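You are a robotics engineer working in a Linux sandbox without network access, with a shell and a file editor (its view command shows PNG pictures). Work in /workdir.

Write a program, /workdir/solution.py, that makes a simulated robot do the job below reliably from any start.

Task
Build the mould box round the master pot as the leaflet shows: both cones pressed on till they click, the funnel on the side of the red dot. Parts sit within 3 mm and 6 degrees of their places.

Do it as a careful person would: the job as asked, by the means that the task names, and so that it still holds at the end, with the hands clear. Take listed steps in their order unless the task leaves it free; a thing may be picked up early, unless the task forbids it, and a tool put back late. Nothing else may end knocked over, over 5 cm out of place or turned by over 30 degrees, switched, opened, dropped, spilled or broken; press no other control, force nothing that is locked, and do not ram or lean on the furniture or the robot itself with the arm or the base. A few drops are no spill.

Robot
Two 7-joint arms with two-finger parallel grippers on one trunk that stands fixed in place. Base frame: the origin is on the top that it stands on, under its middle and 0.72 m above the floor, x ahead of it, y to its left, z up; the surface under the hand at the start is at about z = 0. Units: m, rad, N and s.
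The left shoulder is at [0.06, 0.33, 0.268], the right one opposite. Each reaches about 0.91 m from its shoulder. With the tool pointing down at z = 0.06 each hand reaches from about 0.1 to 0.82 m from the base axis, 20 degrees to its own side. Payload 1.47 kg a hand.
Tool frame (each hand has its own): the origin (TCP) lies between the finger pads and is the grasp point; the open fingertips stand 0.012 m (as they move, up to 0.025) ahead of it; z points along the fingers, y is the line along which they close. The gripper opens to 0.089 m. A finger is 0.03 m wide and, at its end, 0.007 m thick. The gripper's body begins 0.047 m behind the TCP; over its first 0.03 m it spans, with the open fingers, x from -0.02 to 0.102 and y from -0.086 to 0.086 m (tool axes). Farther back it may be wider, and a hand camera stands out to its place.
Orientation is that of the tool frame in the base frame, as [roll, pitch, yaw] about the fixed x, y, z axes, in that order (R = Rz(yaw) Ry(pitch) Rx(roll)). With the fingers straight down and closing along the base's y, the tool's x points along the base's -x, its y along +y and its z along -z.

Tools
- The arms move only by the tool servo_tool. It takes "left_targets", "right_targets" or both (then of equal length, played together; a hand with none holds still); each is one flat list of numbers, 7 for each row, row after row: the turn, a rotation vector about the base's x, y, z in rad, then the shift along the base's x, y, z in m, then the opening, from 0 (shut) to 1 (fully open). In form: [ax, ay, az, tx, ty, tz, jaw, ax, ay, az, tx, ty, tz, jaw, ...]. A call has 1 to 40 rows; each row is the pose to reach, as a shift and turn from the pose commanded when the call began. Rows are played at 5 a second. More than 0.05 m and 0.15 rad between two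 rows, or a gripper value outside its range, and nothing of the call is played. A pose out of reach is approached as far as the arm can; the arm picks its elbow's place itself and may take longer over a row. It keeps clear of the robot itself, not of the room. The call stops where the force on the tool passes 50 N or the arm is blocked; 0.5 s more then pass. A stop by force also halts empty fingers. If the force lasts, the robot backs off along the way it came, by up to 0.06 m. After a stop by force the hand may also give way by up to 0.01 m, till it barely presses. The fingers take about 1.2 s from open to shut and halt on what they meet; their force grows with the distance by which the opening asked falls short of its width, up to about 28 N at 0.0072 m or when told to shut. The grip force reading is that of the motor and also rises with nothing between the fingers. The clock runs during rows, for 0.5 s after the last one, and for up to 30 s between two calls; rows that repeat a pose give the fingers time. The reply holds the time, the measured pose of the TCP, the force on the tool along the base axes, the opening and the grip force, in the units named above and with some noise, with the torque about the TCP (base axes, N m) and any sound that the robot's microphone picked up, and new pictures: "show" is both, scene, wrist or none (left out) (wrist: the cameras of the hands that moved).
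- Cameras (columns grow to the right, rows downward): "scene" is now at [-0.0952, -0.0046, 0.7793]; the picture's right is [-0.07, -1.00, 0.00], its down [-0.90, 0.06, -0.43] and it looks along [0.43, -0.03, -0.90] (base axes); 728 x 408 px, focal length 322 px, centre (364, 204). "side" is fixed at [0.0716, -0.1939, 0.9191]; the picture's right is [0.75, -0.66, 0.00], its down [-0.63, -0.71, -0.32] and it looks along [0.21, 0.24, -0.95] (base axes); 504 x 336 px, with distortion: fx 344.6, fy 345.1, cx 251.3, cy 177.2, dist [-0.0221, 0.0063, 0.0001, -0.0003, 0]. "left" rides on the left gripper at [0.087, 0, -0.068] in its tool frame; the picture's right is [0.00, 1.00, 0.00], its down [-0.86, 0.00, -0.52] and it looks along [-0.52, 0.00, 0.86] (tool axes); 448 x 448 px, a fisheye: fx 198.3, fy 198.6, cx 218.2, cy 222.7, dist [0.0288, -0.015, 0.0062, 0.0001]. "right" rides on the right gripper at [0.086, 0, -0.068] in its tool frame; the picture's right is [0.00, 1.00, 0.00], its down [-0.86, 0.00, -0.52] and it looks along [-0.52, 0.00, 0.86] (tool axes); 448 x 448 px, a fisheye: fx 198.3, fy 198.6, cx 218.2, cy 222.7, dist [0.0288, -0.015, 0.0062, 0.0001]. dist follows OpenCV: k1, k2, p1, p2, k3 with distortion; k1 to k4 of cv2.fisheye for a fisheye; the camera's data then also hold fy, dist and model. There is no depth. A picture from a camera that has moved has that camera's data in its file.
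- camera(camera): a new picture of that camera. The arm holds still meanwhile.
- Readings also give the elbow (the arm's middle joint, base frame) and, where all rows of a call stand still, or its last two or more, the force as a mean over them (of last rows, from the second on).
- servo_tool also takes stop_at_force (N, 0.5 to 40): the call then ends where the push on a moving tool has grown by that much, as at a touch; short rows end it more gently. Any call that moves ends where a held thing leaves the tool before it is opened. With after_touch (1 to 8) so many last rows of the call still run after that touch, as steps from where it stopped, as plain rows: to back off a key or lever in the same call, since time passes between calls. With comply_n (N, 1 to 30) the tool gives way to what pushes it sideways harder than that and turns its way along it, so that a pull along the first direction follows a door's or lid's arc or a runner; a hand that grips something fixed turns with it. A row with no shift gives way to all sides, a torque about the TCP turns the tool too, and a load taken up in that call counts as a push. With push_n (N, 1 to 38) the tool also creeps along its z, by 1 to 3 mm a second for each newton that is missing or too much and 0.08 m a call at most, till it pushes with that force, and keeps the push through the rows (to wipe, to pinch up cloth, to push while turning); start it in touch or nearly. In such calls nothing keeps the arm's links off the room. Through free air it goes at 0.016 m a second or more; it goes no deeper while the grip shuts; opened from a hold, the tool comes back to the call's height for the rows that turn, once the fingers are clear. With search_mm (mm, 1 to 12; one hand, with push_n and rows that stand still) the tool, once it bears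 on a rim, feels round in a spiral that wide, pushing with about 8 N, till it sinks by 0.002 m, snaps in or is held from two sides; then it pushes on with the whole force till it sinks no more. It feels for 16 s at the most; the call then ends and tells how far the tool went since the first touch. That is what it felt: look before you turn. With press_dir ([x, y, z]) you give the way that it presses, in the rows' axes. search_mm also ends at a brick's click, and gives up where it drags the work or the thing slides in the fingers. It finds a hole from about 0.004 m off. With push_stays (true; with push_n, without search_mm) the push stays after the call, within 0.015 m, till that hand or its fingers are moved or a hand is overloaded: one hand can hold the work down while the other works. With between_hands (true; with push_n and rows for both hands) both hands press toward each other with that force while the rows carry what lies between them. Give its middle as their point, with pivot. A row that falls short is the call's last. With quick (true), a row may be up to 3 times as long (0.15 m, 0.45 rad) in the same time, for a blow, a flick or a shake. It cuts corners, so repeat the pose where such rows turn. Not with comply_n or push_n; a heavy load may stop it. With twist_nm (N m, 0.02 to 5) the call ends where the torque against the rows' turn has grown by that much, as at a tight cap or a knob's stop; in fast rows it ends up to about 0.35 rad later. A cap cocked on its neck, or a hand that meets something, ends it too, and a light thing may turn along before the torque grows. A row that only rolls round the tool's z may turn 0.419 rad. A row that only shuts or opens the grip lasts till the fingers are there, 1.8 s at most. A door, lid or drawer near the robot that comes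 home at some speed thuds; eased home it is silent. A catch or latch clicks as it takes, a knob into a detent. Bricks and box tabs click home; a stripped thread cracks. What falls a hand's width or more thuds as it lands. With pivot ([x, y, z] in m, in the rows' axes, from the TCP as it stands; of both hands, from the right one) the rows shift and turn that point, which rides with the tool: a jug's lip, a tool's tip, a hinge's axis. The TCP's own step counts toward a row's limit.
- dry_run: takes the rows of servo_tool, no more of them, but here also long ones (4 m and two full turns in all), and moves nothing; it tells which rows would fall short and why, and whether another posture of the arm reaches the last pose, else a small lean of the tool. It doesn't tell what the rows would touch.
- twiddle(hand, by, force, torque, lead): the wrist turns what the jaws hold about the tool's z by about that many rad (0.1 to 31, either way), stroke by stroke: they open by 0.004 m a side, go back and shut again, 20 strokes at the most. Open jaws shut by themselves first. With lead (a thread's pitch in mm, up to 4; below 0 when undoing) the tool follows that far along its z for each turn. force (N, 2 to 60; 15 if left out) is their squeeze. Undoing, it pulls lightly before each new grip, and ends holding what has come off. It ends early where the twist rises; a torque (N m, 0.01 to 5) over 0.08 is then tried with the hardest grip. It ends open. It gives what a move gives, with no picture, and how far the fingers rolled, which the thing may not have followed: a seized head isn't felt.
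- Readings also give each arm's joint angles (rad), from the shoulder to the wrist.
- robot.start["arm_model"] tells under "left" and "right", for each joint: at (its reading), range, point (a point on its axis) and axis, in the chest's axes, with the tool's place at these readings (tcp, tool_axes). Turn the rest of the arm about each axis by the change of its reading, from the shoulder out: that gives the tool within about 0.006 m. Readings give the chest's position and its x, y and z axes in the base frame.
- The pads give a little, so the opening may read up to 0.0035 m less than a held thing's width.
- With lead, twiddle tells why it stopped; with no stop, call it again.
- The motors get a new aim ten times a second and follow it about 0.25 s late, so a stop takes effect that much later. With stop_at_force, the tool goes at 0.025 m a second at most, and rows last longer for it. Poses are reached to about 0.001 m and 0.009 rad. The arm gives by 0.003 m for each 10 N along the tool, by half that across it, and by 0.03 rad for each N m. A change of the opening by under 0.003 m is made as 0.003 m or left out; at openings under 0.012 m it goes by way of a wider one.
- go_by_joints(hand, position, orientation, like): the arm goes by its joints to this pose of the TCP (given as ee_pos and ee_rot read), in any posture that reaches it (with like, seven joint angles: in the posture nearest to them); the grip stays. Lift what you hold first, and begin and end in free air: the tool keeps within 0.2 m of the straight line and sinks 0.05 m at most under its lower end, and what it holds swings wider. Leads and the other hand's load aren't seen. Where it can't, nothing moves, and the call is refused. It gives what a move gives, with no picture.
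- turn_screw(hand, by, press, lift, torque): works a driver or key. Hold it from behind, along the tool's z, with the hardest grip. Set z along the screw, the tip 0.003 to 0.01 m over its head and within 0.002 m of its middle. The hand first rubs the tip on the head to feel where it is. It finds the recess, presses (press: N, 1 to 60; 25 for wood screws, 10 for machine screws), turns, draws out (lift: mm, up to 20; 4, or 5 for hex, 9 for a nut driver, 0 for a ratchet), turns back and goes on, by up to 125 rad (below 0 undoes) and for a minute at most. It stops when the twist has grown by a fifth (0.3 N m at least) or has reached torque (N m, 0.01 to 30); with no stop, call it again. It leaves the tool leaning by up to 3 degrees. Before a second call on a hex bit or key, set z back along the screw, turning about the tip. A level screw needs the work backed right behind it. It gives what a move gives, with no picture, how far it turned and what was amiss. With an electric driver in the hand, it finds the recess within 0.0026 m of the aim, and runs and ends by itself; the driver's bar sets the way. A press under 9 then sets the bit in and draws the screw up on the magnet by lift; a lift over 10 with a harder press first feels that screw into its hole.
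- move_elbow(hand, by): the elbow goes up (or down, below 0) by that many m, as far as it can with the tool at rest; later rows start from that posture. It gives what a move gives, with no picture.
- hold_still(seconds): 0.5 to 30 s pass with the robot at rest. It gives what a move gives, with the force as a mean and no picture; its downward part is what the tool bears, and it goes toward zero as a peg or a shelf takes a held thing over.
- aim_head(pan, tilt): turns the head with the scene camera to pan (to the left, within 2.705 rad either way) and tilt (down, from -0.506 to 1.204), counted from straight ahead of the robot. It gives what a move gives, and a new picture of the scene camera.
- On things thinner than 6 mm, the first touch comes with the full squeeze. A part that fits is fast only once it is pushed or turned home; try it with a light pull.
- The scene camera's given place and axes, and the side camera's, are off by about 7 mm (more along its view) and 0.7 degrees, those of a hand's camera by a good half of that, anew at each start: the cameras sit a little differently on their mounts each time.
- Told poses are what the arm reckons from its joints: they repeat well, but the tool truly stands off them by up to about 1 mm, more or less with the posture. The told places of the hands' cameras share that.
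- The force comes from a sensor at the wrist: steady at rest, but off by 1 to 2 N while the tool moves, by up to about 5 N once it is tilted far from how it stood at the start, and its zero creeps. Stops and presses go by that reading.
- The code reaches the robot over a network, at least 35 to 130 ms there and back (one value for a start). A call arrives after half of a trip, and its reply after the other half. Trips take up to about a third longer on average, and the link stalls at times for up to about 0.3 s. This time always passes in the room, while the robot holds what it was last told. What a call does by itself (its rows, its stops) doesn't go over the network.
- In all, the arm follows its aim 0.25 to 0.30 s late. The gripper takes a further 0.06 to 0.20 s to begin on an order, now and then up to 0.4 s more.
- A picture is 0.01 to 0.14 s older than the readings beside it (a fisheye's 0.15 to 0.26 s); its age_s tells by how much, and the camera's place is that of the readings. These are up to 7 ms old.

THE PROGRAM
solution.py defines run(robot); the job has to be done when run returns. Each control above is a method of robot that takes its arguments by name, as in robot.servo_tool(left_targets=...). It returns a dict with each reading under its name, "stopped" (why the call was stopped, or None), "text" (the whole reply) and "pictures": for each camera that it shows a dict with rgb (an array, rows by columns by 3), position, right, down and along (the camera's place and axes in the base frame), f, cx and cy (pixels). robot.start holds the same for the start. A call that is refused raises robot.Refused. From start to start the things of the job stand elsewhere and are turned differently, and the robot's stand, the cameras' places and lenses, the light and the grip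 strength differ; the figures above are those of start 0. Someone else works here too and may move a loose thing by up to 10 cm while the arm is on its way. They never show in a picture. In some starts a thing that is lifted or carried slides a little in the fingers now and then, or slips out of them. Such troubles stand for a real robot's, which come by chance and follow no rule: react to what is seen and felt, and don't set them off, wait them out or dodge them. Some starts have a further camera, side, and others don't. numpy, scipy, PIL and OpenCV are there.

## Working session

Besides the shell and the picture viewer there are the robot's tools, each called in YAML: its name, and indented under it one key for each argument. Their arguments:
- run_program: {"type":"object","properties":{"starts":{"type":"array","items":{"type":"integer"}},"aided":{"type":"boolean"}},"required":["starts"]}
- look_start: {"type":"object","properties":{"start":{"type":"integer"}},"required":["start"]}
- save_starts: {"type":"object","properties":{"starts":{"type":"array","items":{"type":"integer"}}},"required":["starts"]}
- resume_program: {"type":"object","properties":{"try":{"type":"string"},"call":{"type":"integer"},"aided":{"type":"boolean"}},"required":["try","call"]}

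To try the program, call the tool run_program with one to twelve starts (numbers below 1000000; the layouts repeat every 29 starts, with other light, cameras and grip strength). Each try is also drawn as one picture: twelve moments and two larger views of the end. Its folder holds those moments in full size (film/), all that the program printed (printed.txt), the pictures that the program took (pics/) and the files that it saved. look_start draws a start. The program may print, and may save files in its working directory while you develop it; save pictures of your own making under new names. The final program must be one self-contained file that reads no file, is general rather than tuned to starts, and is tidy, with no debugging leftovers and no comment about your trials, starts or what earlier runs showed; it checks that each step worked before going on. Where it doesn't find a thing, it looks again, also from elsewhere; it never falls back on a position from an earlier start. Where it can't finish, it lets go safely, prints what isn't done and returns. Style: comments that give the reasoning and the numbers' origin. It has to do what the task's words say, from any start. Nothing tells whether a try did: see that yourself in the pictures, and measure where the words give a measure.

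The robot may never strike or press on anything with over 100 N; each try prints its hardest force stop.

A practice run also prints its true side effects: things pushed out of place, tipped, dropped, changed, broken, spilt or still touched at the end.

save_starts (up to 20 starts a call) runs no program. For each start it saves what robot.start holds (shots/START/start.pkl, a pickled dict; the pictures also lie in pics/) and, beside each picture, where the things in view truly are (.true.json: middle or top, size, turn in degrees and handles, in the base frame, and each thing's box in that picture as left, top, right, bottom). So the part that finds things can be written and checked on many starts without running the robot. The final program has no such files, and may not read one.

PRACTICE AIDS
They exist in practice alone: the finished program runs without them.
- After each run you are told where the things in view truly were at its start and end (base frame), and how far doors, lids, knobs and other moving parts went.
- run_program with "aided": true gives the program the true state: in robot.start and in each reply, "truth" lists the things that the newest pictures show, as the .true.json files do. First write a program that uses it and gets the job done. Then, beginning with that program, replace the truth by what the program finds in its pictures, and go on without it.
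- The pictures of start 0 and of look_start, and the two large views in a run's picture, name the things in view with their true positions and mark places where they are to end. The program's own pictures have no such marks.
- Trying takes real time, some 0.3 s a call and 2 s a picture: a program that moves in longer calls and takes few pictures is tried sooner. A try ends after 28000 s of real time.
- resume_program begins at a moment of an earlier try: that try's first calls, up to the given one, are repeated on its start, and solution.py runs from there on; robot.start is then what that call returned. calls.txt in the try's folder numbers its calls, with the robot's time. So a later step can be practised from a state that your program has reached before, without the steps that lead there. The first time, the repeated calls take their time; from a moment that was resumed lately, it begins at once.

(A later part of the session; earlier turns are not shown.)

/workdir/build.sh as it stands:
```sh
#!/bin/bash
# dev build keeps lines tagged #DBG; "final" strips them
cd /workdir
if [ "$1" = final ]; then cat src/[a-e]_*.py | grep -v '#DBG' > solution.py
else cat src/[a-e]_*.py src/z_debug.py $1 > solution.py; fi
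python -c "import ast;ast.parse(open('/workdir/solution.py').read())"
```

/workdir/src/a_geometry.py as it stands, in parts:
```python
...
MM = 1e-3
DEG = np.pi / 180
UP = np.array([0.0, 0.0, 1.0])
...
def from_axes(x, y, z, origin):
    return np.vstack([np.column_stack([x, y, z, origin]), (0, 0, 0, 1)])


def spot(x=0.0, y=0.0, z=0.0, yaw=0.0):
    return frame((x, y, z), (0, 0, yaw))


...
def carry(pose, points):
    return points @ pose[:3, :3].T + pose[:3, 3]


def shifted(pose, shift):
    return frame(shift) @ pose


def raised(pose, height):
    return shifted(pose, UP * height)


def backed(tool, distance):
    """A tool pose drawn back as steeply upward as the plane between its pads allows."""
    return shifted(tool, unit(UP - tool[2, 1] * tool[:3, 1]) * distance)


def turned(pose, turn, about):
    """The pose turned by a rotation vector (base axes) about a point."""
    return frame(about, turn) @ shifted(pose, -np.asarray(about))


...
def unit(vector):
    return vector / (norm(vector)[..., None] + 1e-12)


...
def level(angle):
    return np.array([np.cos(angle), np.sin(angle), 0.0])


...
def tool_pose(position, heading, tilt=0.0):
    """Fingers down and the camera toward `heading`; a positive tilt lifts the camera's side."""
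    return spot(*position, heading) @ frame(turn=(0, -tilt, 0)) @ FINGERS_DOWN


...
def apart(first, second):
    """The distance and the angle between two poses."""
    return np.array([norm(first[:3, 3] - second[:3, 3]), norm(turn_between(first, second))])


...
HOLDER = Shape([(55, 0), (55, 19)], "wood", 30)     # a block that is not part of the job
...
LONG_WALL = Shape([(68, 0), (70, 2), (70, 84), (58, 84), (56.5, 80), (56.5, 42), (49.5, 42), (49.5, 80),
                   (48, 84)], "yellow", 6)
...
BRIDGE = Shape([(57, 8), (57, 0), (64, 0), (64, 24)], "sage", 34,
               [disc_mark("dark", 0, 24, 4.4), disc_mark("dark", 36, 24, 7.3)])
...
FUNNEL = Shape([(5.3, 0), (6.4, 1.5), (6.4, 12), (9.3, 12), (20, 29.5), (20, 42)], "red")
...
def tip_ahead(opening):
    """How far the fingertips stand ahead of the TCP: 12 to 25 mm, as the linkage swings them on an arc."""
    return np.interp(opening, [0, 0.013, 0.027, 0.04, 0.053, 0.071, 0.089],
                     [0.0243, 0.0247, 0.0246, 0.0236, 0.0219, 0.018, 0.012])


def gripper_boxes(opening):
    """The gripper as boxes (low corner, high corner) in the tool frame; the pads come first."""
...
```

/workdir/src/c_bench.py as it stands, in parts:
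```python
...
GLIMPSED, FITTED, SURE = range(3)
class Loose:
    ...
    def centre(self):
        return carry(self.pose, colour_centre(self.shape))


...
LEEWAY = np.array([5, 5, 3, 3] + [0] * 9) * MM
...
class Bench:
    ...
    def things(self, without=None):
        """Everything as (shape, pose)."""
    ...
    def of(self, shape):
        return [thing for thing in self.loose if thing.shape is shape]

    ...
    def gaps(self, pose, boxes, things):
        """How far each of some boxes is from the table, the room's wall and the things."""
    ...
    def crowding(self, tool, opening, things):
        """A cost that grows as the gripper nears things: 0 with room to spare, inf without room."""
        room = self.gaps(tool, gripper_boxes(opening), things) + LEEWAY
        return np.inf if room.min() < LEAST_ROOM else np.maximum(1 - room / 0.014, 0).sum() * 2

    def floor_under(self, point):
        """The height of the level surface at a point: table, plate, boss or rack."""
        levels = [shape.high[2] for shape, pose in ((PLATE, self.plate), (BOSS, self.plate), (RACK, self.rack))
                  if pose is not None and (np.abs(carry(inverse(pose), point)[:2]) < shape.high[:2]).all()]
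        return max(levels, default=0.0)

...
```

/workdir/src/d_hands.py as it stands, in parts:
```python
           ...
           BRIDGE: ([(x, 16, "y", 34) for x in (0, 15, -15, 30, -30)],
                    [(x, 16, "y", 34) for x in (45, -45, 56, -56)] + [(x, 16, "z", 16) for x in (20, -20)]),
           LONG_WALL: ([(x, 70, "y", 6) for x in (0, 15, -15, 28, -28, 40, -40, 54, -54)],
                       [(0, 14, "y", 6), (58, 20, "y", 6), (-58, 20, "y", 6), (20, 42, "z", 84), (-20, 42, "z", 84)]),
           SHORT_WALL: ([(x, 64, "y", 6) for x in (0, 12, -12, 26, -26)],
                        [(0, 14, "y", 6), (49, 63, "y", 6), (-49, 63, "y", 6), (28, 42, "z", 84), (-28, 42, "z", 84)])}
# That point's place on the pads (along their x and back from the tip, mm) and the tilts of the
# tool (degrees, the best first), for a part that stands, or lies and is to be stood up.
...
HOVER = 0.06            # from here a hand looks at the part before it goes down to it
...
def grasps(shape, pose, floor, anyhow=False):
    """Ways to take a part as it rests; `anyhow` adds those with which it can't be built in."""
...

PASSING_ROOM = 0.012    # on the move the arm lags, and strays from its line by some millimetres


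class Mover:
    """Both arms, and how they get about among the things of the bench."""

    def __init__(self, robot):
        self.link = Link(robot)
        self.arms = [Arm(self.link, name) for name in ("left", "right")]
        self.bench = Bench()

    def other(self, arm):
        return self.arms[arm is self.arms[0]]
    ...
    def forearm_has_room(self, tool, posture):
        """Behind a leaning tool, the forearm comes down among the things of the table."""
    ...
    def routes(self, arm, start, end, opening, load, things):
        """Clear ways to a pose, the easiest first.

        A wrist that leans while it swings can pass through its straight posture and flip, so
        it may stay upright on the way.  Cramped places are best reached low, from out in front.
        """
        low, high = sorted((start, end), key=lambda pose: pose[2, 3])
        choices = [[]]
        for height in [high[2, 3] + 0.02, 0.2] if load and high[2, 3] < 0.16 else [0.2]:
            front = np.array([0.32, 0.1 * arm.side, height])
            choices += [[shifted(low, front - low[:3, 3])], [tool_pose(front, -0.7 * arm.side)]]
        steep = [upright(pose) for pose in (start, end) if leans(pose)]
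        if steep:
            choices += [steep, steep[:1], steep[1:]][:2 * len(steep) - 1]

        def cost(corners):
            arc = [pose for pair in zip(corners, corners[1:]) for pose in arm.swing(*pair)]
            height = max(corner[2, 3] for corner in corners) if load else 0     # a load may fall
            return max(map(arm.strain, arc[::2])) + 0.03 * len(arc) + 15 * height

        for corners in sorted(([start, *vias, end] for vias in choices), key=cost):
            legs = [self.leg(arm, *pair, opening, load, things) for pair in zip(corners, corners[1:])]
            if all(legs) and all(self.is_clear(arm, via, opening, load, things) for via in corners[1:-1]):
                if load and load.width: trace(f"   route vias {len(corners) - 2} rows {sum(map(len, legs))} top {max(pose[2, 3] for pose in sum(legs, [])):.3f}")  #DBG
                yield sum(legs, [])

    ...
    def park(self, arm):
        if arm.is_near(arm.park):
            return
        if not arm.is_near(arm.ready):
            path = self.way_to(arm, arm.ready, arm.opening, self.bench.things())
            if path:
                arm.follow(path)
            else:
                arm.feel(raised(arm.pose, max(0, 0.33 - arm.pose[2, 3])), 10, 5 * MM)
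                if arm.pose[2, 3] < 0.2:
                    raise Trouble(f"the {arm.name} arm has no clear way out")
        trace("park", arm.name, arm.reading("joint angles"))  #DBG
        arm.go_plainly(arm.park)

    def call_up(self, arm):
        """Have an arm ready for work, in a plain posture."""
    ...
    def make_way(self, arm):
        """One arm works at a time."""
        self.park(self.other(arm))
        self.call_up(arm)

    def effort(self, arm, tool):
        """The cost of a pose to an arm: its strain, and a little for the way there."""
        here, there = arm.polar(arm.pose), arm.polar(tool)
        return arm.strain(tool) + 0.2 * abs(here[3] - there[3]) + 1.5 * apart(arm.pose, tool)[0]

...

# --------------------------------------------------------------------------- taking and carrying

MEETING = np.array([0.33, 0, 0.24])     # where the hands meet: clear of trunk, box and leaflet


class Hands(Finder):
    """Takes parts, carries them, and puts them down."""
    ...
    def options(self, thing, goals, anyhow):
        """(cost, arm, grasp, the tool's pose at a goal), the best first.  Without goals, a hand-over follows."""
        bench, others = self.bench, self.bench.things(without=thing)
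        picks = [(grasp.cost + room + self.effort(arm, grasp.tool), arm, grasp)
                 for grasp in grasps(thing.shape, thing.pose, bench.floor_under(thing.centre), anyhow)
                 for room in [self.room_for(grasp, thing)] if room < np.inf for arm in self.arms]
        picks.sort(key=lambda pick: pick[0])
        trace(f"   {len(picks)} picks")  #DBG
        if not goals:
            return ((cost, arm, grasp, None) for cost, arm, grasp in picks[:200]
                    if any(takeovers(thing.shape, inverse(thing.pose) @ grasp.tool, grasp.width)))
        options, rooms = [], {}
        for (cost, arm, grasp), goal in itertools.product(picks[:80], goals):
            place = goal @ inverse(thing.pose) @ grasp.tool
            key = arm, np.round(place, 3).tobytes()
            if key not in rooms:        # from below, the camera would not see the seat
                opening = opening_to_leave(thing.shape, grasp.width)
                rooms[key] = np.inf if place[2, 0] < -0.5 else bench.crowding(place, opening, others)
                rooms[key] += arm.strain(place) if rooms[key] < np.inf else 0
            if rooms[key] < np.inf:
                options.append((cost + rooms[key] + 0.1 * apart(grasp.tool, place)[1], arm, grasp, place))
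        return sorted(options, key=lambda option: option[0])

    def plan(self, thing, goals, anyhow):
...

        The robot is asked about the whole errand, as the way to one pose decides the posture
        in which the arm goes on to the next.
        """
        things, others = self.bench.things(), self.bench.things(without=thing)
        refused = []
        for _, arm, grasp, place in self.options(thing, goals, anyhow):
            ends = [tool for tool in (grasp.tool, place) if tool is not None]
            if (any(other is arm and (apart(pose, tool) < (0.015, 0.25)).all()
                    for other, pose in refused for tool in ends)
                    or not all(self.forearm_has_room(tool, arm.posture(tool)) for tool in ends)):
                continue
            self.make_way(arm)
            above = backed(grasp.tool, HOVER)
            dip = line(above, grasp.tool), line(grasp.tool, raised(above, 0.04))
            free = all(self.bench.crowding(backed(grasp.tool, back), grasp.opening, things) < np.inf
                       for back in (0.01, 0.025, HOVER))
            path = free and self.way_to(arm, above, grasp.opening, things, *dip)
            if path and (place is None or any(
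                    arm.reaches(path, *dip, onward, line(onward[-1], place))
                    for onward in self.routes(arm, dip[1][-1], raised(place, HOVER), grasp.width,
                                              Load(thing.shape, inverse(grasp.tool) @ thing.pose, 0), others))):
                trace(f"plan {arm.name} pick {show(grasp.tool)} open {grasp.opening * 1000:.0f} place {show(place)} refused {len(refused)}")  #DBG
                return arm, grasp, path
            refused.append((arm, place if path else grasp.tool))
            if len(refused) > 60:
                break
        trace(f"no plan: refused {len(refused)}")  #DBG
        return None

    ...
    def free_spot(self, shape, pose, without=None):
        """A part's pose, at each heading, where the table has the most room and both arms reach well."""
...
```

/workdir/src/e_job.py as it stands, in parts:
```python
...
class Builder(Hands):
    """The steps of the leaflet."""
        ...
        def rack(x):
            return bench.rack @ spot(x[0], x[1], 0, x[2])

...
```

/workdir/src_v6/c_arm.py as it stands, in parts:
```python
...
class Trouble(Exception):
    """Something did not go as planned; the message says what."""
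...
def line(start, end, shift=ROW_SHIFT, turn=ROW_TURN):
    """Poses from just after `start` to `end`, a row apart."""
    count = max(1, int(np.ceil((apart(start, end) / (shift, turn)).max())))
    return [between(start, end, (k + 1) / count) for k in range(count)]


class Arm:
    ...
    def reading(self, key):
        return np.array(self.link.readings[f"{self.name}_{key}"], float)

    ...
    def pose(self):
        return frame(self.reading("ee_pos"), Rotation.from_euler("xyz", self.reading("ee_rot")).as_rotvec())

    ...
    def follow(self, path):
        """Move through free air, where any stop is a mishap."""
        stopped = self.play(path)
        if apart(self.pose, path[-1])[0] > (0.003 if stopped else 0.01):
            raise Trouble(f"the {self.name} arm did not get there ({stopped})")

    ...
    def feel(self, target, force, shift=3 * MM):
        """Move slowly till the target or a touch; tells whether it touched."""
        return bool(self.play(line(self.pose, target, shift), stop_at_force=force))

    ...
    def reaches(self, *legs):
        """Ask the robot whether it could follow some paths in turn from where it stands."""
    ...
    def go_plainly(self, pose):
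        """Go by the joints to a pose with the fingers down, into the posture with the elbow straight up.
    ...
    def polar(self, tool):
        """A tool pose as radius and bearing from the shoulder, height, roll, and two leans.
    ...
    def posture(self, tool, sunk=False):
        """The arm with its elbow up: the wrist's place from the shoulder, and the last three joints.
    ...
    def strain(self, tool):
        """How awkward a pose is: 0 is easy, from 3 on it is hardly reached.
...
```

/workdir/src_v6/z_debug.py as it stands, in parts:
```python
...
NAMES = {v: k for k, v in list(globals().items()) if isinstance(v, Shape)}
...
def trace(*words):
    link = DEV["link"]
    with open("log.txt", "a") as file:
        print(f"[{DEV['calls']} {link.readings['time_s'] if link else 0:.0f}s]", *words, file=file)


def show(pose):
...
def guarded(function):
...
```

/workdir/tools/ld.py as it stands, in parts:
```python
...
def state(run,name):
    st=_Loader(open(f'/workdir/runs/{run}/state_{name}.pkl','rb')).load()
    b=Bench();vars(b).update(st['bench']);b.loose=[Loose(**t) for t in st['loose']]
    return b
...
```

View /workdir/view/m.png

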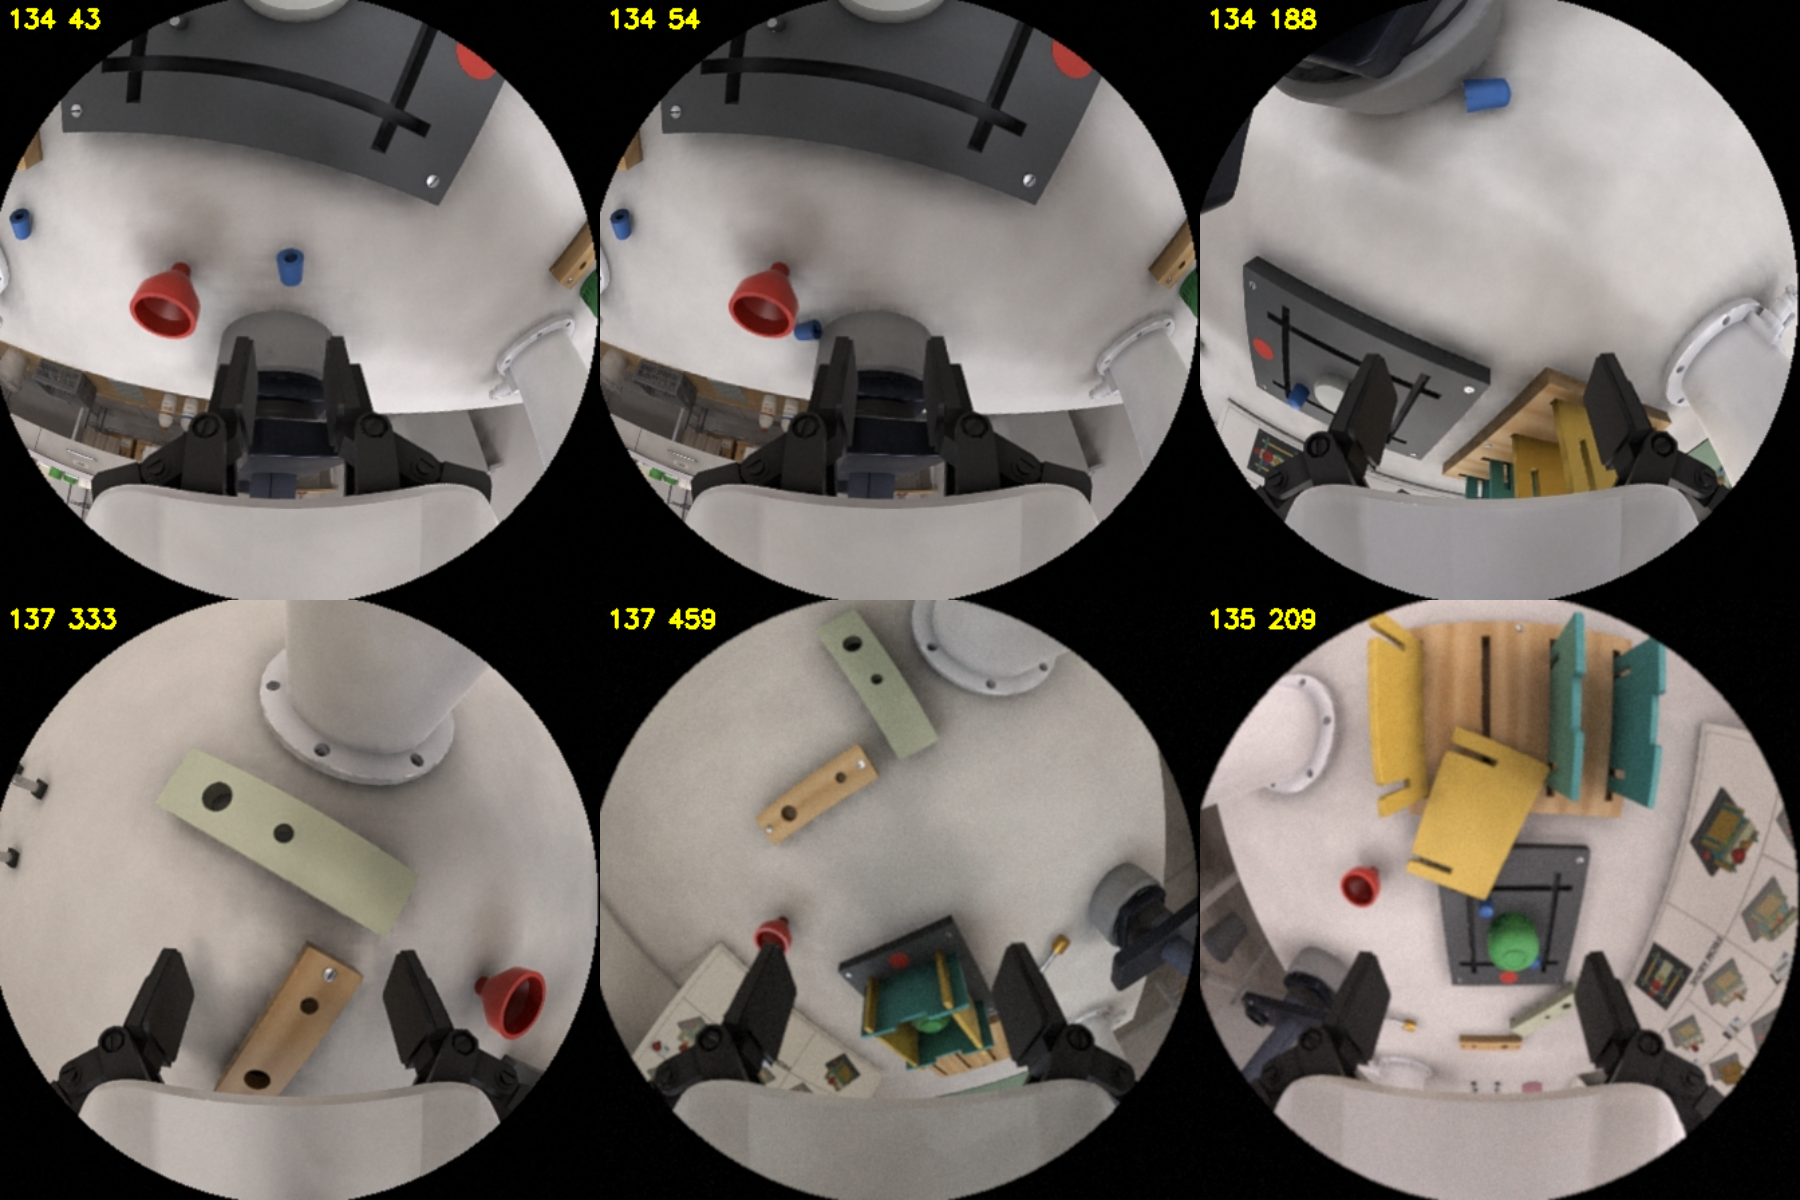

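```bash
cd /workdir && cat exp/r4.py; grep -n "" runs/048_start137/calls.txt | sed -n 345,362p | cut -c1-150; grep -E "CHECKPOINT built7" runs/048_start137/log.txt; ls runs/048_start137/*.pkl
```

```text
def run(robot):
    b = Builder(robot)
    restore(b, "/workdir/runs/036_start87/state_built2.pkl")
    # a pin stood up, then put away again
    thing = b.examine(b.locate(PIN), [])
    goals = [b.bench.plate @ s for s in STEPS[8].seats]
    arm = b.take(thing, goals)
    b.bring(arm, goals, 0.05)
    trace("NOW SET ASIDE")
    b.recover()
    thing = b.examine(b.locate(POT), [])
    goals = [shifted(resting(POT, 80, h), (0.40, -0.16, 0.004)) for h in HEADINGS]
    arm = b.take(thing, goals)
    b.put_down(arm, goals)
    b.link.call("hold_still", seconds=3)
    b.bench.tumbled.add(POT)
    for t in b.bench.of(POT): t.grade = GLIMPSED
    trace("NOW RECOVER")
    b.complete(2)
    b.withdraw()
    print(b.missing)
run = guarded(run)
345:345 446.9 s go_by_joints
346:346 449.8 s go_by_joints
347:347 449.9 s dry_run
348:348 450.0 s dry_run
349:349 450.1 s dry_run
350:350 458.6 s go_by_joints
351:351 461.3 s go_by_joints
352:352 461.4 s dry_run
353:353 461.5 s dry_run
354:354 461.6 s dry_run
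355:355 461.8 s dry_run
356:356 461.8 s dry_run
357:357 461.9 s dry_run
358:358 462.1 s dry_run
359:359 462.2 s dry_run
360:360 462.3 s dry_run
361:361 465.8 s go_by_joints
362:362 469.3 s go_by_joints
[314 390s] CHECKPOINT built7 real 474s
runs/048_start137/looks.pkl
runs/048_start137/state_built1.pkl
runs/048_start137/state_built2.pkl
runs/048_start137/state_built3.pkl
runs/048_start137/state_built4.pkl
runs/048_start137/state_built5.pkl
runs/048_start137/state_built6.pkl
runs/048_start137/state_built7.pkl
runs/048_start137/state_prepared.pkl
```

```bash
cd /workdir && cat > exp/m1.py <<'EOF'
def run(robot):
    b = Builder(robot)
    for arm in b.arms:
        drawn_in = arm.shoulder + 0.35 * level(arm.polar(arm.pose)[1]) + UP * 0.09
        risen = raised(arm.pose, drawn_in[2] - arm.pose[2, 3])
        arm.follow(line(arm.pose, risen) + line(risen, shifted(risen, drawn_in - risen[:3, 3])))
        arm.go_plainly(arm.park)
    out = open("map.txt", "w")
    for arm in b.arms[::-1]:
        b.make_way(arm)
        for y in (-0.262, -0.29, -0.322, -0.38):
            for heading in (90, -90):
                for roll in (0, 15, 30):
                    row = []
                    for tilt in (-40, -25, 0, 25, 45, 60):
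                        tool = tool_pose((0.168, y, 0.012), heading * DEG, tilt * DEG)
                        tool = turned(tool, (0, roll * DEG, 0), tool[:3, 3]) @ spot(z=-0.022)
                        above = backed(tool, HOVER)
                        dip = line(above, tool)
                        n = 0
                        ok = False
                        if arm.strain(tool) < 16:
                            for path in itertools.islice(b.routes(arm, arm.pose, above, 0.045, None, b.bench.things()), 4):
                                n += 1
                                if arm.reaches(path, dip):
                                    ok = True
                                    break
                        row.append(f"{'OK' if ok else '--'}{n} {arm.strain(tool):4.1f}")
                    print(arm.name, y, heading, roll, " | ".join(row), file=out, flush=True)
run = guarded(run)
EOF
./build.sh exp/m1.py
```

```text
(no output)
```

run_program:
  starts: [137]
  aided: true

```text
start 137: the program ran to its end; ended at 75 s after 554 calls; force stops 0; side effects: none; picture: runs/049_start137/film.png
truly, at the start (base frame, m): master pot middle [0.428, 0.037, 0.024], turned -35.0 degrees; long wall middle [0.207, 0.215, 0.046], turned -90.0 degrees; short wall middle [0.317, 0.215, 0.046], turned -90.0 degrees; long wall middle [0.262, 0.215, 0.046], turned -90.0 degrees; short wall middle [0.372, 0.215, 0.046], turned -90.0 degrees; pouring bridge middle [0.168, -0.322, 0.012], turned -90.0 degrees; weight pin middle [0.115, 0.032, 0.01], turned -46.0 degrees; small funnel middle [0.177, -0.167, 0.021], turned 4.0 degrees; register cone middle [0.153, 0.18, 0.007], turned 146.0 degrees; register cone middle [0.446, -0.047,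 0.007], turned 152.0 degrees; mould box leaflet middle [0.58, 0.009, 0.128], turned -90.0 degrees
truly, at the end (base frame, m): master pot middle [0.428, 0.037, 0.024], turned -35.0 degrees; long wall middle [0.207, 0.215, 0.046], turned -90.0 degrees; short wall middle [0.317, 0.215, 0.046], turned -90.0 degrees; long wall middle [0.262, 0.215, 0.046], turned -90.0 degrees; short wall middle [0.372, 0.215, 0.046], turned -90.0 degrees; pouring bridge middle [0.168, -0.322, 0.012], turned -90.0 degrees; weight pin middle [0.115, 0.032, 0.01], turned -46.0 degrees; small funnel middle [0.177, -0.167, 0.021], turned 4.0 degrees; register cone middle [0.153, 0.18, 0.007], turned 146.0 degrees; register cone middle [0.446, -0.047, 0.007], turned 152.0 degrees; spiral plate middle [0.246, -0.898, 0.013], turned -100.0 degrees
finished, real 402s
```

```bash
cd /workdir && cat runs/049_start137/map.txt
```

```text
right -0.262 90 0 OK1  2.6 | OK1  5.8 | --3 12.5 | --0 15.0 | --0 14.0 | --0 12.9
right -0.262 90 15 OK1  1.9 | OK1  2.6 | OK1  7.6 | --4  9.7 | --4 10.2 | --4 10.1
right -0.262 90 30 OK1  1.0 | OK1  1.5 | OK1  2.6 | OK1  4.8 | --4  6.0 | --4  7.0
right -0.262 -90 0 --0 13.0 | --0 14.4 | --3 12.5 | OK1  7.3 | OK1  4.4 | OK1  3.9
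right -0.262 -90 15 --4  9.4 | --4  9.7 | OK1  7.6 | OK1  3.2 | OK1  2.9 | OK1  2.7
right -0.262 -90 30 --4  5.5 | OK1  4.8 | OK1  2.6 | OK1  1.5 | OK1  1.4 | OK1  1.4
right -0.29 90 0 --3  5.9 | --3  9.8 | --0 15.4 | --0 16.0 | --0 14.1 | --0 12.4
right -0.29 90 15 --4  4.4 | --4  6.1 | --3 10.1 | --4 10.6 | --3 10.3 | --3  9.7
right -0.29 90 30 --4  3.3 | --4  3.6 | --4  4.6 | --4  5.7 | --4  6.3 | --4  7.3
right -0.29 -90 0 --0 13.1 | --0 15.3 | --0 15.4 | --3 11.1 | --3  7.0 | --3  6.7
right -0.29 -90 15 --4  9.6 | --4 10.6 | --3 10.1 | --4  6.6 | --4  5.4 | --4  5.4
right -0.29 -90 30 --4  5.8 | --4  5.7 | --4  4.6 | --4  3.6 | --4  3.7 | OK1  3.9
right -0.322 90 0 --0  9.9 | --0 13.3 | --0 17.2 | --0 15.5 | --0 12.4 | --0 10.1
right -0.322 90 15 --3  7.0 | --3  9.2 | --3 11.5 | --3 10.3 | --3  8.8 | --3  8.6
right -0.322 90 30 --4  5.2 | --4  5.2 | --4  5.8 | --4  5.6 | --4  6.2 | --4  6.9
right -0.322 -90 0 --0 11.5 | --0 14.5 | --0 17.2 | --0 14.4 | --0 10.8 | --3  9.2
right -0.322 -90 15 --3  8.3 | --3 10.1 | --3 11.5 | --3  9.5 | --3  7.6 | --3  7.8
right -0.322 -90 30 --4  5.8 | --4  5.6 | --4  5.8 | --4  5.2 | --4  5.7 | --4  6.2
right -0.38 90 0 --0 13.2 | --0 15.1 | --0 14.5 | --3  9.8 | --4  6.1 | --4  5.7
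right -0.38 90 15 --4  9.7 | --4 10.4 | --3  9.3 | --4  5.5 | --4  4.6 | OK1  4.5
right -0.38 90 30 --4  5.8 | --4  5.5 | --4  4.0 | OK1  2.9 | OK1  2.9 | OK1  3.1
right -0.38 -90 0 --4  4.5 | --3  8.4 | --0 14.5 | --0 15.7 | --0 14.2 | --0 12.7
right -0.38 -90 15 --4  3.6 | --4  5.0 | --3  9.3 | --4 10.4 | --4 10.4 | --2 10.0
right -0.38 -90 30 OK1  2.6 | OK1  2.9 | --4  4.0 | --4  5.5 | --4  6.2 | --4  7.1
left -0.262 90 0 OK1 11.3 | OK1  7.1 | --3 11.2 | --0 19.8 | --0 25.7 | --0 29.4
left -0.262 90 15 OK1  4.4 | OK1  4.0 | OK1  8.1 | --0 16.4 | --0 23.1 | --0 27.6
left -0.262 90 30 OK1  1.3 | OK1  1.5 | OK1  4.3 | --4 13.1 | --0 20.6 | --0 25.6
left -0.262 -90 0 --0 22.6 | --0 17.8 | --3  9.3 | --3  5.9 | OK1 10.6 | OK1  7.7
left -0.262 -90 15 --0 19.8 | --4 14.8 | OK1  6.9 | OK1  4.0 | OK1  4.2 | OK1  5.4
left -0.262 -90 30 --0 17.4 | --4 11.8 | OK1  3.6 | OK1  1.5 | OK1  1.8 | OK1  3.2
left -0.29 90 0 --3 15.2 | --3 10.8 | --0 14.5 | --0 23.5 | --0 28.0 | --0 31.1
left -0.29 90 15 --4  7.9 | --4  7.2 | --3 10.9 | --0 19.8 | --0 25.4 | --0 29.4
left -0.29 90 30 OK2  3.7 | --4  4.2 | --4  7.0 | --0 16.3 | --0 22.9 | --0 27.5
left -0.29 -90 0 --0 25.1 | --0 21.5 | --0 12.6 | --3  9.7 | --3 14.7 | --3 10.7
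left -0.29 -90 15 --0 22.4 | --0 18.1 | --3  9.7 | --4  7.2 | --4  7.9 | --4  7.9
left -0.29 -90 30 --0 19.8 | --4 15.0 | --4  6.1 | --4  4.2 | OK1  4.1 | OK1  5.6
left -0.322 90 0 --0 18.7 | --0 13.9 | --0 16.9 | --0 25.7 | --0 28.8 | --0 31.4
left -0.322 90 15 --3 10.8 | --3 10.0 | --3 13.6 | --0 22.0 | --0 26.4 | --0 29.8
left -0.322 90 30 --4  6.5 | --4  6.7 | --4 10.5 | --0 18.5 | --0 24.0 | --0 28.0
left -0.322 -90 0 --0 26.1 | --0 23.7 | --0 15.0 | --0 12.7 | --0 19.1 | --3 14.7
left -0.322 -90 15 --0 23.6 | --0 20.4 | --3 12.2 | --3  9.8 | --3 11.4 | --3 11.2
left -0.322 -90 30 --0 21.2 | --0 17.1 | --4  9.4 | --4  6.7 | --4  7.0 | --4  7.8
left -0.38 90 0 --0 14.0 | --0 15.1 | --0 19.8 | --0 24.7 | --0 26.2 | --0 28.6
left -0.38 90 15 --4 12.6 | --4 11.6 | --0 16.3 | --0 21.7 | --0 24.5 | --0 28.3
left -0.38 90 30 --4  8.6 | --4  7.9 | --4 13.0 | --0 18.7 | --0 23.5 | --0 28.0
left -0.38 -90 0 --0 23.8 | --0 22.7 | --0 17.8 | --0 13.6 | --0 22.3 | --0 18.4
left -0.38 -90 15 --0 22.0 | --0 20.0 | --3 14.7 | --4 11.0 | --4 13.5 | --2 14.3
left -0.38 -90 30 --0 20.5 | --0 17.2 | --4 11.6 | --4  7.7 | --4  9.0 | --4 11.0
```

```bash
cd /workdir && cat > /tmp/e3.py <<'EOF'
from tools.edit import *
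sub('d_hands.py', '''                    [(x, 16, "y", 34) for x in (45, -45, 56, -56)] + [(x, 16, "z", 16) for x in (20, -20)]),''',
'''                    [(x, z, "y", 34) for x in (45, -45, 58, -58) for z in (16, 22)]
                    + [(x, 16, "z", 16) for x in (20, -20)]),''')
EOF
python3 /tmp/e3.py; ./build.sh exp/full.py; cat > tools/fake.py <<'EOF'
from ld import *
def fake(bench):
    class R:
        start={}
        class Refused(Exception): pass
    b=Builder(R()); b.bench=bench
    for arm in b.arms:
        b.link.readings[f'{arm.name}_ee_pos']=arm.ready[:3,3]
        b.link.readings[f'{arm.name}_ee_rot']=Rotation.from_matrix(arm.ready[:3,:3]).as_euler('xyz')
        b.link.readings[f'{arm.name}_joint angles']=[0,-.6,0,2.3,0,1.46,0]
        b.link.readings[f'{arm.name}_opening']=0.0887
    return b
EOF
cat > /tmp/f2.py <<'EOF'
import sys
sys.path[:0]=['/workdir','/workdir/tools']
from fake import *
bench=state('048_start137','built7'); b=fake(bench)
for t in bench.loose: print(NAMES[t.shape],show(t.pose),t.grade)
br=bench.of(BRIDGE)[0]; br.pose=spot(.168,-.322,0,-np.pi/2); br.grade=SURE
h=bench.of(HOLDER)[0]; h.pose=spot(.261,-.270,0,0)
for drop in (0,1):
    if drop: bench.loose=[t for t in bench.loose if t.shape is not FUNNEL]
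    t0=time.time()
    goals=b.free_spot(BRIDGE,br.pose,br)
    opts=b.options(br,goals,True)
    print(len(opts),time.time()-t0)
    seen=set()
    for c,arm,g,pl in opts:
        k=(arm.name,show(g.tool),g.opening)
        if k in seen: continue
        seen.add(k)
        tip=carry(g.tool,np.array([0,0,tip_ahead(g.width)]))
        if len(seen)<16: print(round(c,1),arm.name,show(g.tool),round(g.opening*1000),'tip',np.round(tip*1000),'strain',round(arm.strain(g.tool),1),'fa',b.forearm_has_room(g.tool,arm.posture(g.tool)), [round(bench.crowding(backed(g.tool,k),g.opening,bench.things()),1) for k in (0,.01,.025,.06)])
EOF
python3 /tmp/f2.py | sed 's/np.float64//g'
```

```text
BRIDGE [ 163.4 -320.8    0. ] yaw-91.3 lean0.0 1
FUNNEL [ 175.4 -167.2    0. ] yaw12.4 lean0.0 1
HOLDER [ 258.1 -269.5    0. ] yaw179.3 lean0.0 1
PIN [134  54  10] h45 t-90 1
   616 picks
1240 3.6773271560668945
13.5 right [ 168 -261   40] h-90 t45 50 tip [ 168. -278.   23.] strain 5.7 fa True [(1.4), (0.3), (0.0), (0.0)]
13.6 right [ 168 -258   37] h-90 t45 50 tip [ 168. -275.   20.] strain 5.4 fa True [(2.0), (0.5), (0.0), (0.0)]
13.6 left [ 168 -263   38] h-90 t25 50 tip [ 168. -273.   16.] strain 7.4 fa True [(2.0), (0.5), (0.0), (0.0)]
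14.1 right [ 168 -274   40] h-90 t45 50 tip [ 168. -291.   23.] strain 6.9 fa True [(1.4), (0.3), (0.0), (0.0)]
14.2 left [ 168 -268   40] h-90 t25 50 tip [ 168. -278.   18.] strain 8.0 fa True [(1.7), (0.3), (0.0), (0.0)]
14.2 right [ 168 -386   37] h90 t45 50 tip [ 168. -369.   20.] strain 6.9 fa True [(1.1), (0.3), (0.0), (0.0)]
14.2 right [ 168 -271   37] h-90 t45 50 tip [ 168. -288.   20.] strain 6.6 fa True [(2.0), (0.5), (0.0), (0.0)]
14.5 right [ 168 -383   40] h90 t45 50 tip [ 168. -366.   23.] strain 7.2 fa True [(1.0), (0.3), (0.0), (0.0)]
14.8 left [ 168 -276   38] h-90 t25 50 tip [ 168. -286.   16.] strain 9.1 fa True [(2.0), (0.5), (0.0), (0.0)]
15.0 right [ 168 -263   38] h-90 t25 50 tip [ 168. -273.   16.] strain 8.8 fa True [(2.0), (0.5), (0.0), (0.0)]
15.0 right [ 168 -391   33] h90 t45 50 tip [ 168. -374.   16.] strain 6.5 fa True [(1.6), (0.7), (0.0), (0.0)]
15.1 right [ 168 -373   37] h90 t45 50 tip [ 168. -356.   20.] strain 8.4 fa True [(1.1), (0.3), (0.0), (0.0)]
15.1 right [ 168 -390   35] h90 t60 50 tip [ 168. -369.   23.] strain 6.5 fa True [(1.1), (0.3), (0.0), (0.0)]
15.2 right [ 168 -383   34] h90 t45 50 tip [ 168. -366.   17.] strain 7.2 fa True [(1.1), (0.4), (0.0), (0.0)]
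15.2 left [ 168 -281   40] h-90 t25 50 tip [ 168. -291.   18.] strain 9.6 fa True [(1.7), (0.3), (0.0), (0.0)]
   692 picks
1201 3.7058780193328857
13.5 right [ 168 -261   40] h-90 t45 50 tip [ 168. -278.   23.] strain 5.7 fa True [(1.4), (0.3), (0.0), (0.0)]
13.6 right [ 168 -258   37] h-90 t45 50 tip [ 168. -275.   20.] strain 5.4 fa True [(2.0), (0.5), (0.0), (0.0)]
13.6 left [ 168 -263   38] h-90 t25 50 tip [ 168. -273.   16.] strain 7.4 fa True [(2.0), (0.5), (0.0), (0.0)]
14.1 right [ 168 -274   40] h-90 t45 50 tip [ 168. -291.   23.] strain 6.9 fa True [(1.4), (0.3), (0.0), (0.0)]
14.2 left [ 168 -268   40] h-90 t25 50 tip [ 168. -278.   18.] strain 8.0 fa True [(1.7), (0.3), (0.0), (0.0)]
14.2 right [ 168 -386   37] h90 t45 50 tip [ 168. -369.   20.] strain 6.9 fa True [(1.1), (0.3), (0.0), (0.0)]
14.2 right [ 168 -271   37] h-90 t45 50 tip [ 168. -288.   20.] strain 6.6 fa True [(2.0), (0.5), (0.0), (0.0)]
14.4 right [ 168 -256   39] h-90 t60 50 tip [ 168. -277.   27.] strain 5.2 fa True [(1.2), (0.3), (0.0), (0.0)]
14.5 right [ 168 -383   40] h90 t45 50 tip [ 168. -366.   23.] strain 7.2 fa True [(1.0), (0.3), (0.0), (0.0)]
14.8 right [ 168 -263   38] h90 t-25 50 tip [ 168. -273.   16.] strain 7.3 fa True [(2.0), (0.5), (0.0), (0.0)]
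14.8 left [ 168 -276   38] h-90 t25 50 tip [ 168. -286.   16.] strain 9.1 fa True [(2.0), (0.5), (0.0), (0.0)]
14.9 right [ 168 -269   39] h-90 t60 50 tip [ 168. -290.   27.] strain 6.5 fa True [(1.2), (0.3), (0.0), (0.0)]
15.0 right [ 168 -263   38] h-90 t25 50 tip [ 168. -273.   16.] strain 8.8 fa True [(2.0), (0.5), (0.0), (0.0)]
15.0 right [ 168 -391   33] h90 t45 50 tip [ 168. -374.   16.] strain 6.5 fa True [(1.6), (0.7), (0.0), (0.0)]
15.1 right [ 168 -254   35] h-90 t60 50 tip [ 168. -275.   23.] strain 5.0 fa True [(2.4), (0.5), (0.0), (0.0)]
```

```bash
cd /workdir && cat > /tmp/e4.py <<'EOF'
from tools.edit import *
sub('d_hands.py', '''            if (any(other is arm and (apart(pose, tool) < (0.015, 0.25)).all()
                    for other, pose in refused for tool in ends)
                    or not all(self.forearm_has_room(tool, arm.posture(tool)) for tool in ends)):
                continue
''', '''            # Near a pose that was refused, only an easier one is worth asking about.
            if (any(other is arm and (apart(pose, tool) < (0.015, 0.25)).all() and arm.strain(tool) > strain - 0.2
                    for other, pose, strain in refused for tool in ends)
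                    or not all(self.forearm_has_room(tool, arm.posture(tool)) for tool in ends)):
                continue
''')
sub('d_hands.py', '''            refused.append((arm, place if path else grasp.tool))
''', '''            pose = place if path else grasp.tool
            refused.append((arm, pose, arm.strain(pose)))
''')
sub('d_hands.py', '''            choices += [[shifted(low, front - low[:3, 3])], [tool_pose(front, -0.7 * arm.side)]]
''', '''            choices += [[shifted(low, front - low[:3, 3])], [tool_pose(front, -0.7 * arm.side)]]
        if arm.strain(low) > 1:
            choices.append([stepped_out(low)])
''')
sub('d_hands.py', '''class Mover:
''', '''def stepped_out(tool):
    """A shoulder overhangs its pedestal: from below it, a hand has to come out level before it can rise."""
    return shifted(tool, 0.05 * unit((MEETING - tool[:3, 3]) * (1, 1, 0)))


class Mover:
''')
sub('d_hands.py', '''MEETING = np.array([0.33, 0, 0.24])     # where the hands meet: clear of trunk, box and leaflet


''', '')
sub('d_hands.py', '''# --------------------------------------------------------------------------- taking and carrying

''', '''# --------------------------------------------------------------------------- taking and carrying

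''')
sub('d_hands.py', '''PASSING_ROOM = 0.012    # on the move the arm lags, and strays from its line by some millimetres
''', '''PASSING_ROOM = 0.012    # on the move the arm lags, and strays from its line by some millimetres
MEETING = np.array([0.33, 0, 0.24])     # where the hands meet: clear of trunk, box and leaflet
''')
sub('d_hands.py', '''            else:
                arm.feel(raised(arm.pose, max(0, 0.33 - arm.pose[2, 3])), 10, 5 * MM)
                if arm.pose[2, 3] < 0.2:
                    raise Trouble(f"the {arm.name} arm has no clear way out")
        trace("park", arm.name, arm.reading("joint angles"))  #DBG
        arm.go_plainly(arm.park)
''', '''            else:
                self.feel_way_out(arm)
        trace("park", arm.name, arm.reading("joint angles"))  #DBG
        arm.go_plainly(arm.park)

    def feel_way_out(self, arm):
        """With no clear path known, rise by touch to where the arm may go by its joints."""
        for _ in range(3):
            trace("WAYOUT", show(arm.pose))  #DBG
            arm.feel(raised(arm.pose, max(0, 0.33 - arm.pose[2, 3])), 10, 5 * MM)
            if arm.pose[2, 3] > 0.2:
                return
            arm.feel(stepped_out(arm.pose), 4, 5 * MM)
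        raise Trouble(f"the {arm.name} arm has no clear way out")
''')
sub('d_hands.py', '''        picks = [(grasp.cost + room + self.effort(arm, grasp.tool), arm, grasp)
                 for grasp in grasps(thing.shape, thing.pose, bench.floor_under(thing.centre), anyhow)
''', '''        # A long part may lie across the gap between plate and rack.
        floors = {bench.floor_under(point) for point in (thing.centre, *carry(thing.pose, thing.shape.box[0]))
                  if bench.floor_under(point) < thing.centre[2]}
        picks = [(grasp.cost + room + self.effort(arm, grasp.tool), arm, grasp)
                 for floor in floors for grasp in grasps(thing.shape, thing.pose, floor, anyhow)
''')
EOF
python3 /tmp/e4.py; ./build.sh exp/full.py; cat > /tmp/f3.py <<'EOF'
import sys
sys.path[:0]=['/workdir','/workdir/tools']
from fake import *
bench=state('048_start135','built3'); b=fake(bench)
for t in bench.loose: print(NAMES[t.shape],show(t.pose),t.grade)
w=min(bench.of(LONG_WALL),key=lambda t:abs(t.centre[0]-.262))
x=unit(np.array([.39,.92,0]));z=np.array([-x[1],x[0],0])
w.pose=from_axes(x,np.cross(z,x),z,(.288,.207,.0195))
print(w.centre)
for floor in (0,.016):
  for g in grasps(w.shape,w.pose,floor,True):
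    if abs(g.cost-round(g.cost*2)/2-0.3)<0.21 and g.cost<1.5:
        print(floor,show(g.tool),round(g.cost,2),np.round((bench.gaps(g.tool,gripper_boxes(g.opening),bench.things(w))+LEEWAY)*1000).astype(int), np.round((bench.gaps(g.tool,gripper_boxes(g.opening),[(w.shape,w.pose)])+LEEWAY)*1000,1)[:4])
opts=list(b.options(w,[],True)); print(len(opts))
for c,arm,g,pl in opts[:10]: print(round(c,1),arm.name,show(g.tool),g.opening)
EOF
python3 /tmp/f3.py | sed 's/np.float64//g'
```

```text
LONG_WALL [206.2 313.1   4. ] yaw-89.3 lean0.0 2
LONG_WALL [261.2 313.7   4. ] yaw-89.3 lean0.0 2
SHORT_WALL [316.2 314.4   4. ] yaw-89.3 lean0.0 2
SHORT_WALL [371.2 315.    4. ] yaw-89.3 lean0.0 2
BRIDGE [349.  -63.2  -0. ] yaw47.1 lean0.0 1
HOLDER [ 262.7 -168.3    0. ] yaw-179.2 lean0.0 1
FUNNEL [135.8 167.7   0. ] yaw9.8 lean0.0 1
PIN [ 78 -98  10] h157 t-90 1
[0.24933099 0.2233923  0.0195    ]
0 [259 247  24] h-113 t0 1.1 [ 2  2  0  6 -9 12 -7 19 -9 20 20 20 20] [7.3 7.4 5.3 5.4]
0 [255 236  24] h-113 t0 1.1 [ 2  5 -1 10 -9 20 -5 20 -9 20 20 20 20] [7.3 7.3 5.3 5.3]
0 [255 236  24] h67 t0 1.1 [ 5  2 10 -1 20 -9 20 -5 -9 20 20 -4 20] [7.3 7.3 5.3 5.3]
0 [259 247  24] h67 t0 1.1 [ 2  2  6  0 12 -9 19 -7 -6 20 20 -7 20] [7.4 7.3 5.4 5.3]
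0 [244 211  24] h-113 t0 1.1 [ 3  2  6  6 -1 20  6 20 -7 20 20 20 20] [7.3 7.4 5.3 5.4]
0 [239 199  24] h-113 t0 1.1 [ 4  2  8  6 11 20 18 20  3 20 20 20 20] [7.3 7.4 5.3 5.4]
0 [239 199  24] h67 t0 1.1 [ 2  4  6  8 20 11 20 18 -6 20 20 11 20] [7.4 7.3 5.4 5.3]
0 [244 211  24] h67 t0 1.1 [ 2  3  6  6 20 -1 20  6 -9 20 20  6 20] [7.4 7.3 5.4 5.3]
0.016 [259 247  31] h-113 t0 1.1 [ 3  8  0 13 -8 12 -7 19 -9 20 20 20 20] [7.3 7.4 7.3 7.3]
0.016 [255 236  31] h-113 t0 1.1 [ 2  8 -1 15 -9 20 -5 20 -9 20 20 20 20] [7.3 7.3 7.3 7.3]
0.016 [255 236  31] h67 t0 1.1 [ 8  2 15 -1 20 -9 20 -5 -9 20 20 -2 20] [7.3 7.3 7.3 7.3]
0.016 [259 247  31] h67 t0 1.1 [ 8  3 13  0 12 -8 19 -7 -6 20 20 -7 20] [7.4 7.3 7.3 7.3]
0.016 [244 211  31] h-113 t0 1.1 [ 4  8 13 13 -1 20  6 20 -7 20 20 20 20] [7.3 7.4 7.3 7.3]
0.016 [239 199  31] h-113 t0 1.1 [ 8  8 14 13 11 20 18 20  3 20 20 20 20] [7.3 7.4 7.3 7.3]
0.016 [239 199  31] h67 t0 1.1 [ 8  8 13 14 20 11 20 18 -6 20 20 11 20] [7.4 7.3 7.3 7.3]
0.016 [244 211  31] h67 t0 1.1 [ 8  4 13 13 20 -1 20  6 -9 20 20  6 20] [7.4 7.3 7.3 7.3]
   4 picks
4
8.6 left [237 195  31] h-113 t0 0.0887
9.8 right [237 195  31] h-113 t0 0.0887
10.1 left [237 195  31] h-113 t0 0.0887
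11.3 right [237 195  31] h-113 t0 0.0887
```

```bash
cd /workdir && cat > /tmp/e5.py <<'EOF'
from tools.edit import *
sub('d_hands.py', '''        floors = {bench.floor_under(point) for point in (thing.centre, *carry(thing.pose, thing.shape.box[0]))
                  if bench.floor_under(point) < thing.centre[2]}
''', '''        floors = {bench.floor_under(point) for point in (thing.centre, *carry(thing.pose, thing.shape.box[0]))}
''')
sub('d_hands.py', '''                       [(0, 14, "y", 6), (58, 20, "y", 6), (-58, 20, "y", 6), (20, 42, "z", 84), (-20, 42, "z", 84)]),
''', '''                       [(0, 14, "y", 6), (58, 20, "y", 6), (-58, 20, "y", 6)]
                       + [(x, 42, "z", 84) for x in (20, -20, 44, -44)]),
''')
sub('d_hands.py', '''                        [(0, 14, "y", 6), (49, 63, "y", 6), (-49, 63, "y", 6), (28, 42, "z", 84), (-28, 42, "z", 84)])}
''', '''                        [(0, 14, "y", 6), (49, 63, "y", 6), (-49, 63, "y", 6)]
                        + [(x, 42, "z", 84) for x in (28, -28, 44, -44)])}
''')
EOF
python3 /tmp/e5.py; ./build.sh exp/full.py; python3 /tmp/f3.py | tail -12; sed -n 1,12p runs/048_start135/calls.txt; grep -n CHECKPOINT runs/048_start135/log.txt; grep -c "" runs/048_start135/calls.txt
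```

```text
   40 picks
40
6.8 right [230 177  31] h67 t0 0.0887
6.9 right [232 183  31] h67 t0 0.0887
7.3 left [236 192  35] h-113 t-15 0.0887
7.4 right [235 190  36] h67 t25 0.0887
7.5 left [235 190  36] h67 t25 0.0887
7.9 left [235 190  36] h-113 t-25 0.0887
8.1 left [232 183  31] h-113 t0 0.0887
8.3 left [230 177  31] h-113 t0 0.0887
8.3 right [230 177  31] h67 t0 0.0887
8.4 right [232 183  31] h67 t0 0.0887
1 1.6 s servo_tool
2 5.7 s go_by_joints
3 7.4 s servo_tool
4 11.9 s go_by_joints
5 12.0 s camera
6 15.7 s go_by_joints
7 15.8 s dry_run
8 19.7 s servo_tool
9 20.5 s servo_tool
10 20.6 s camera
11 20.7 s dry_run
12 24.2 s servo_tool
7:[34 60s] CHECKPOINT prepared real 69s
34:[91 133s] CHECKPOINT built1 real 161s
62:[153 227s] CHECKPOINT built2 real 266s
78:[187 272s] CHECKPOINT built3 real 322s
627
```

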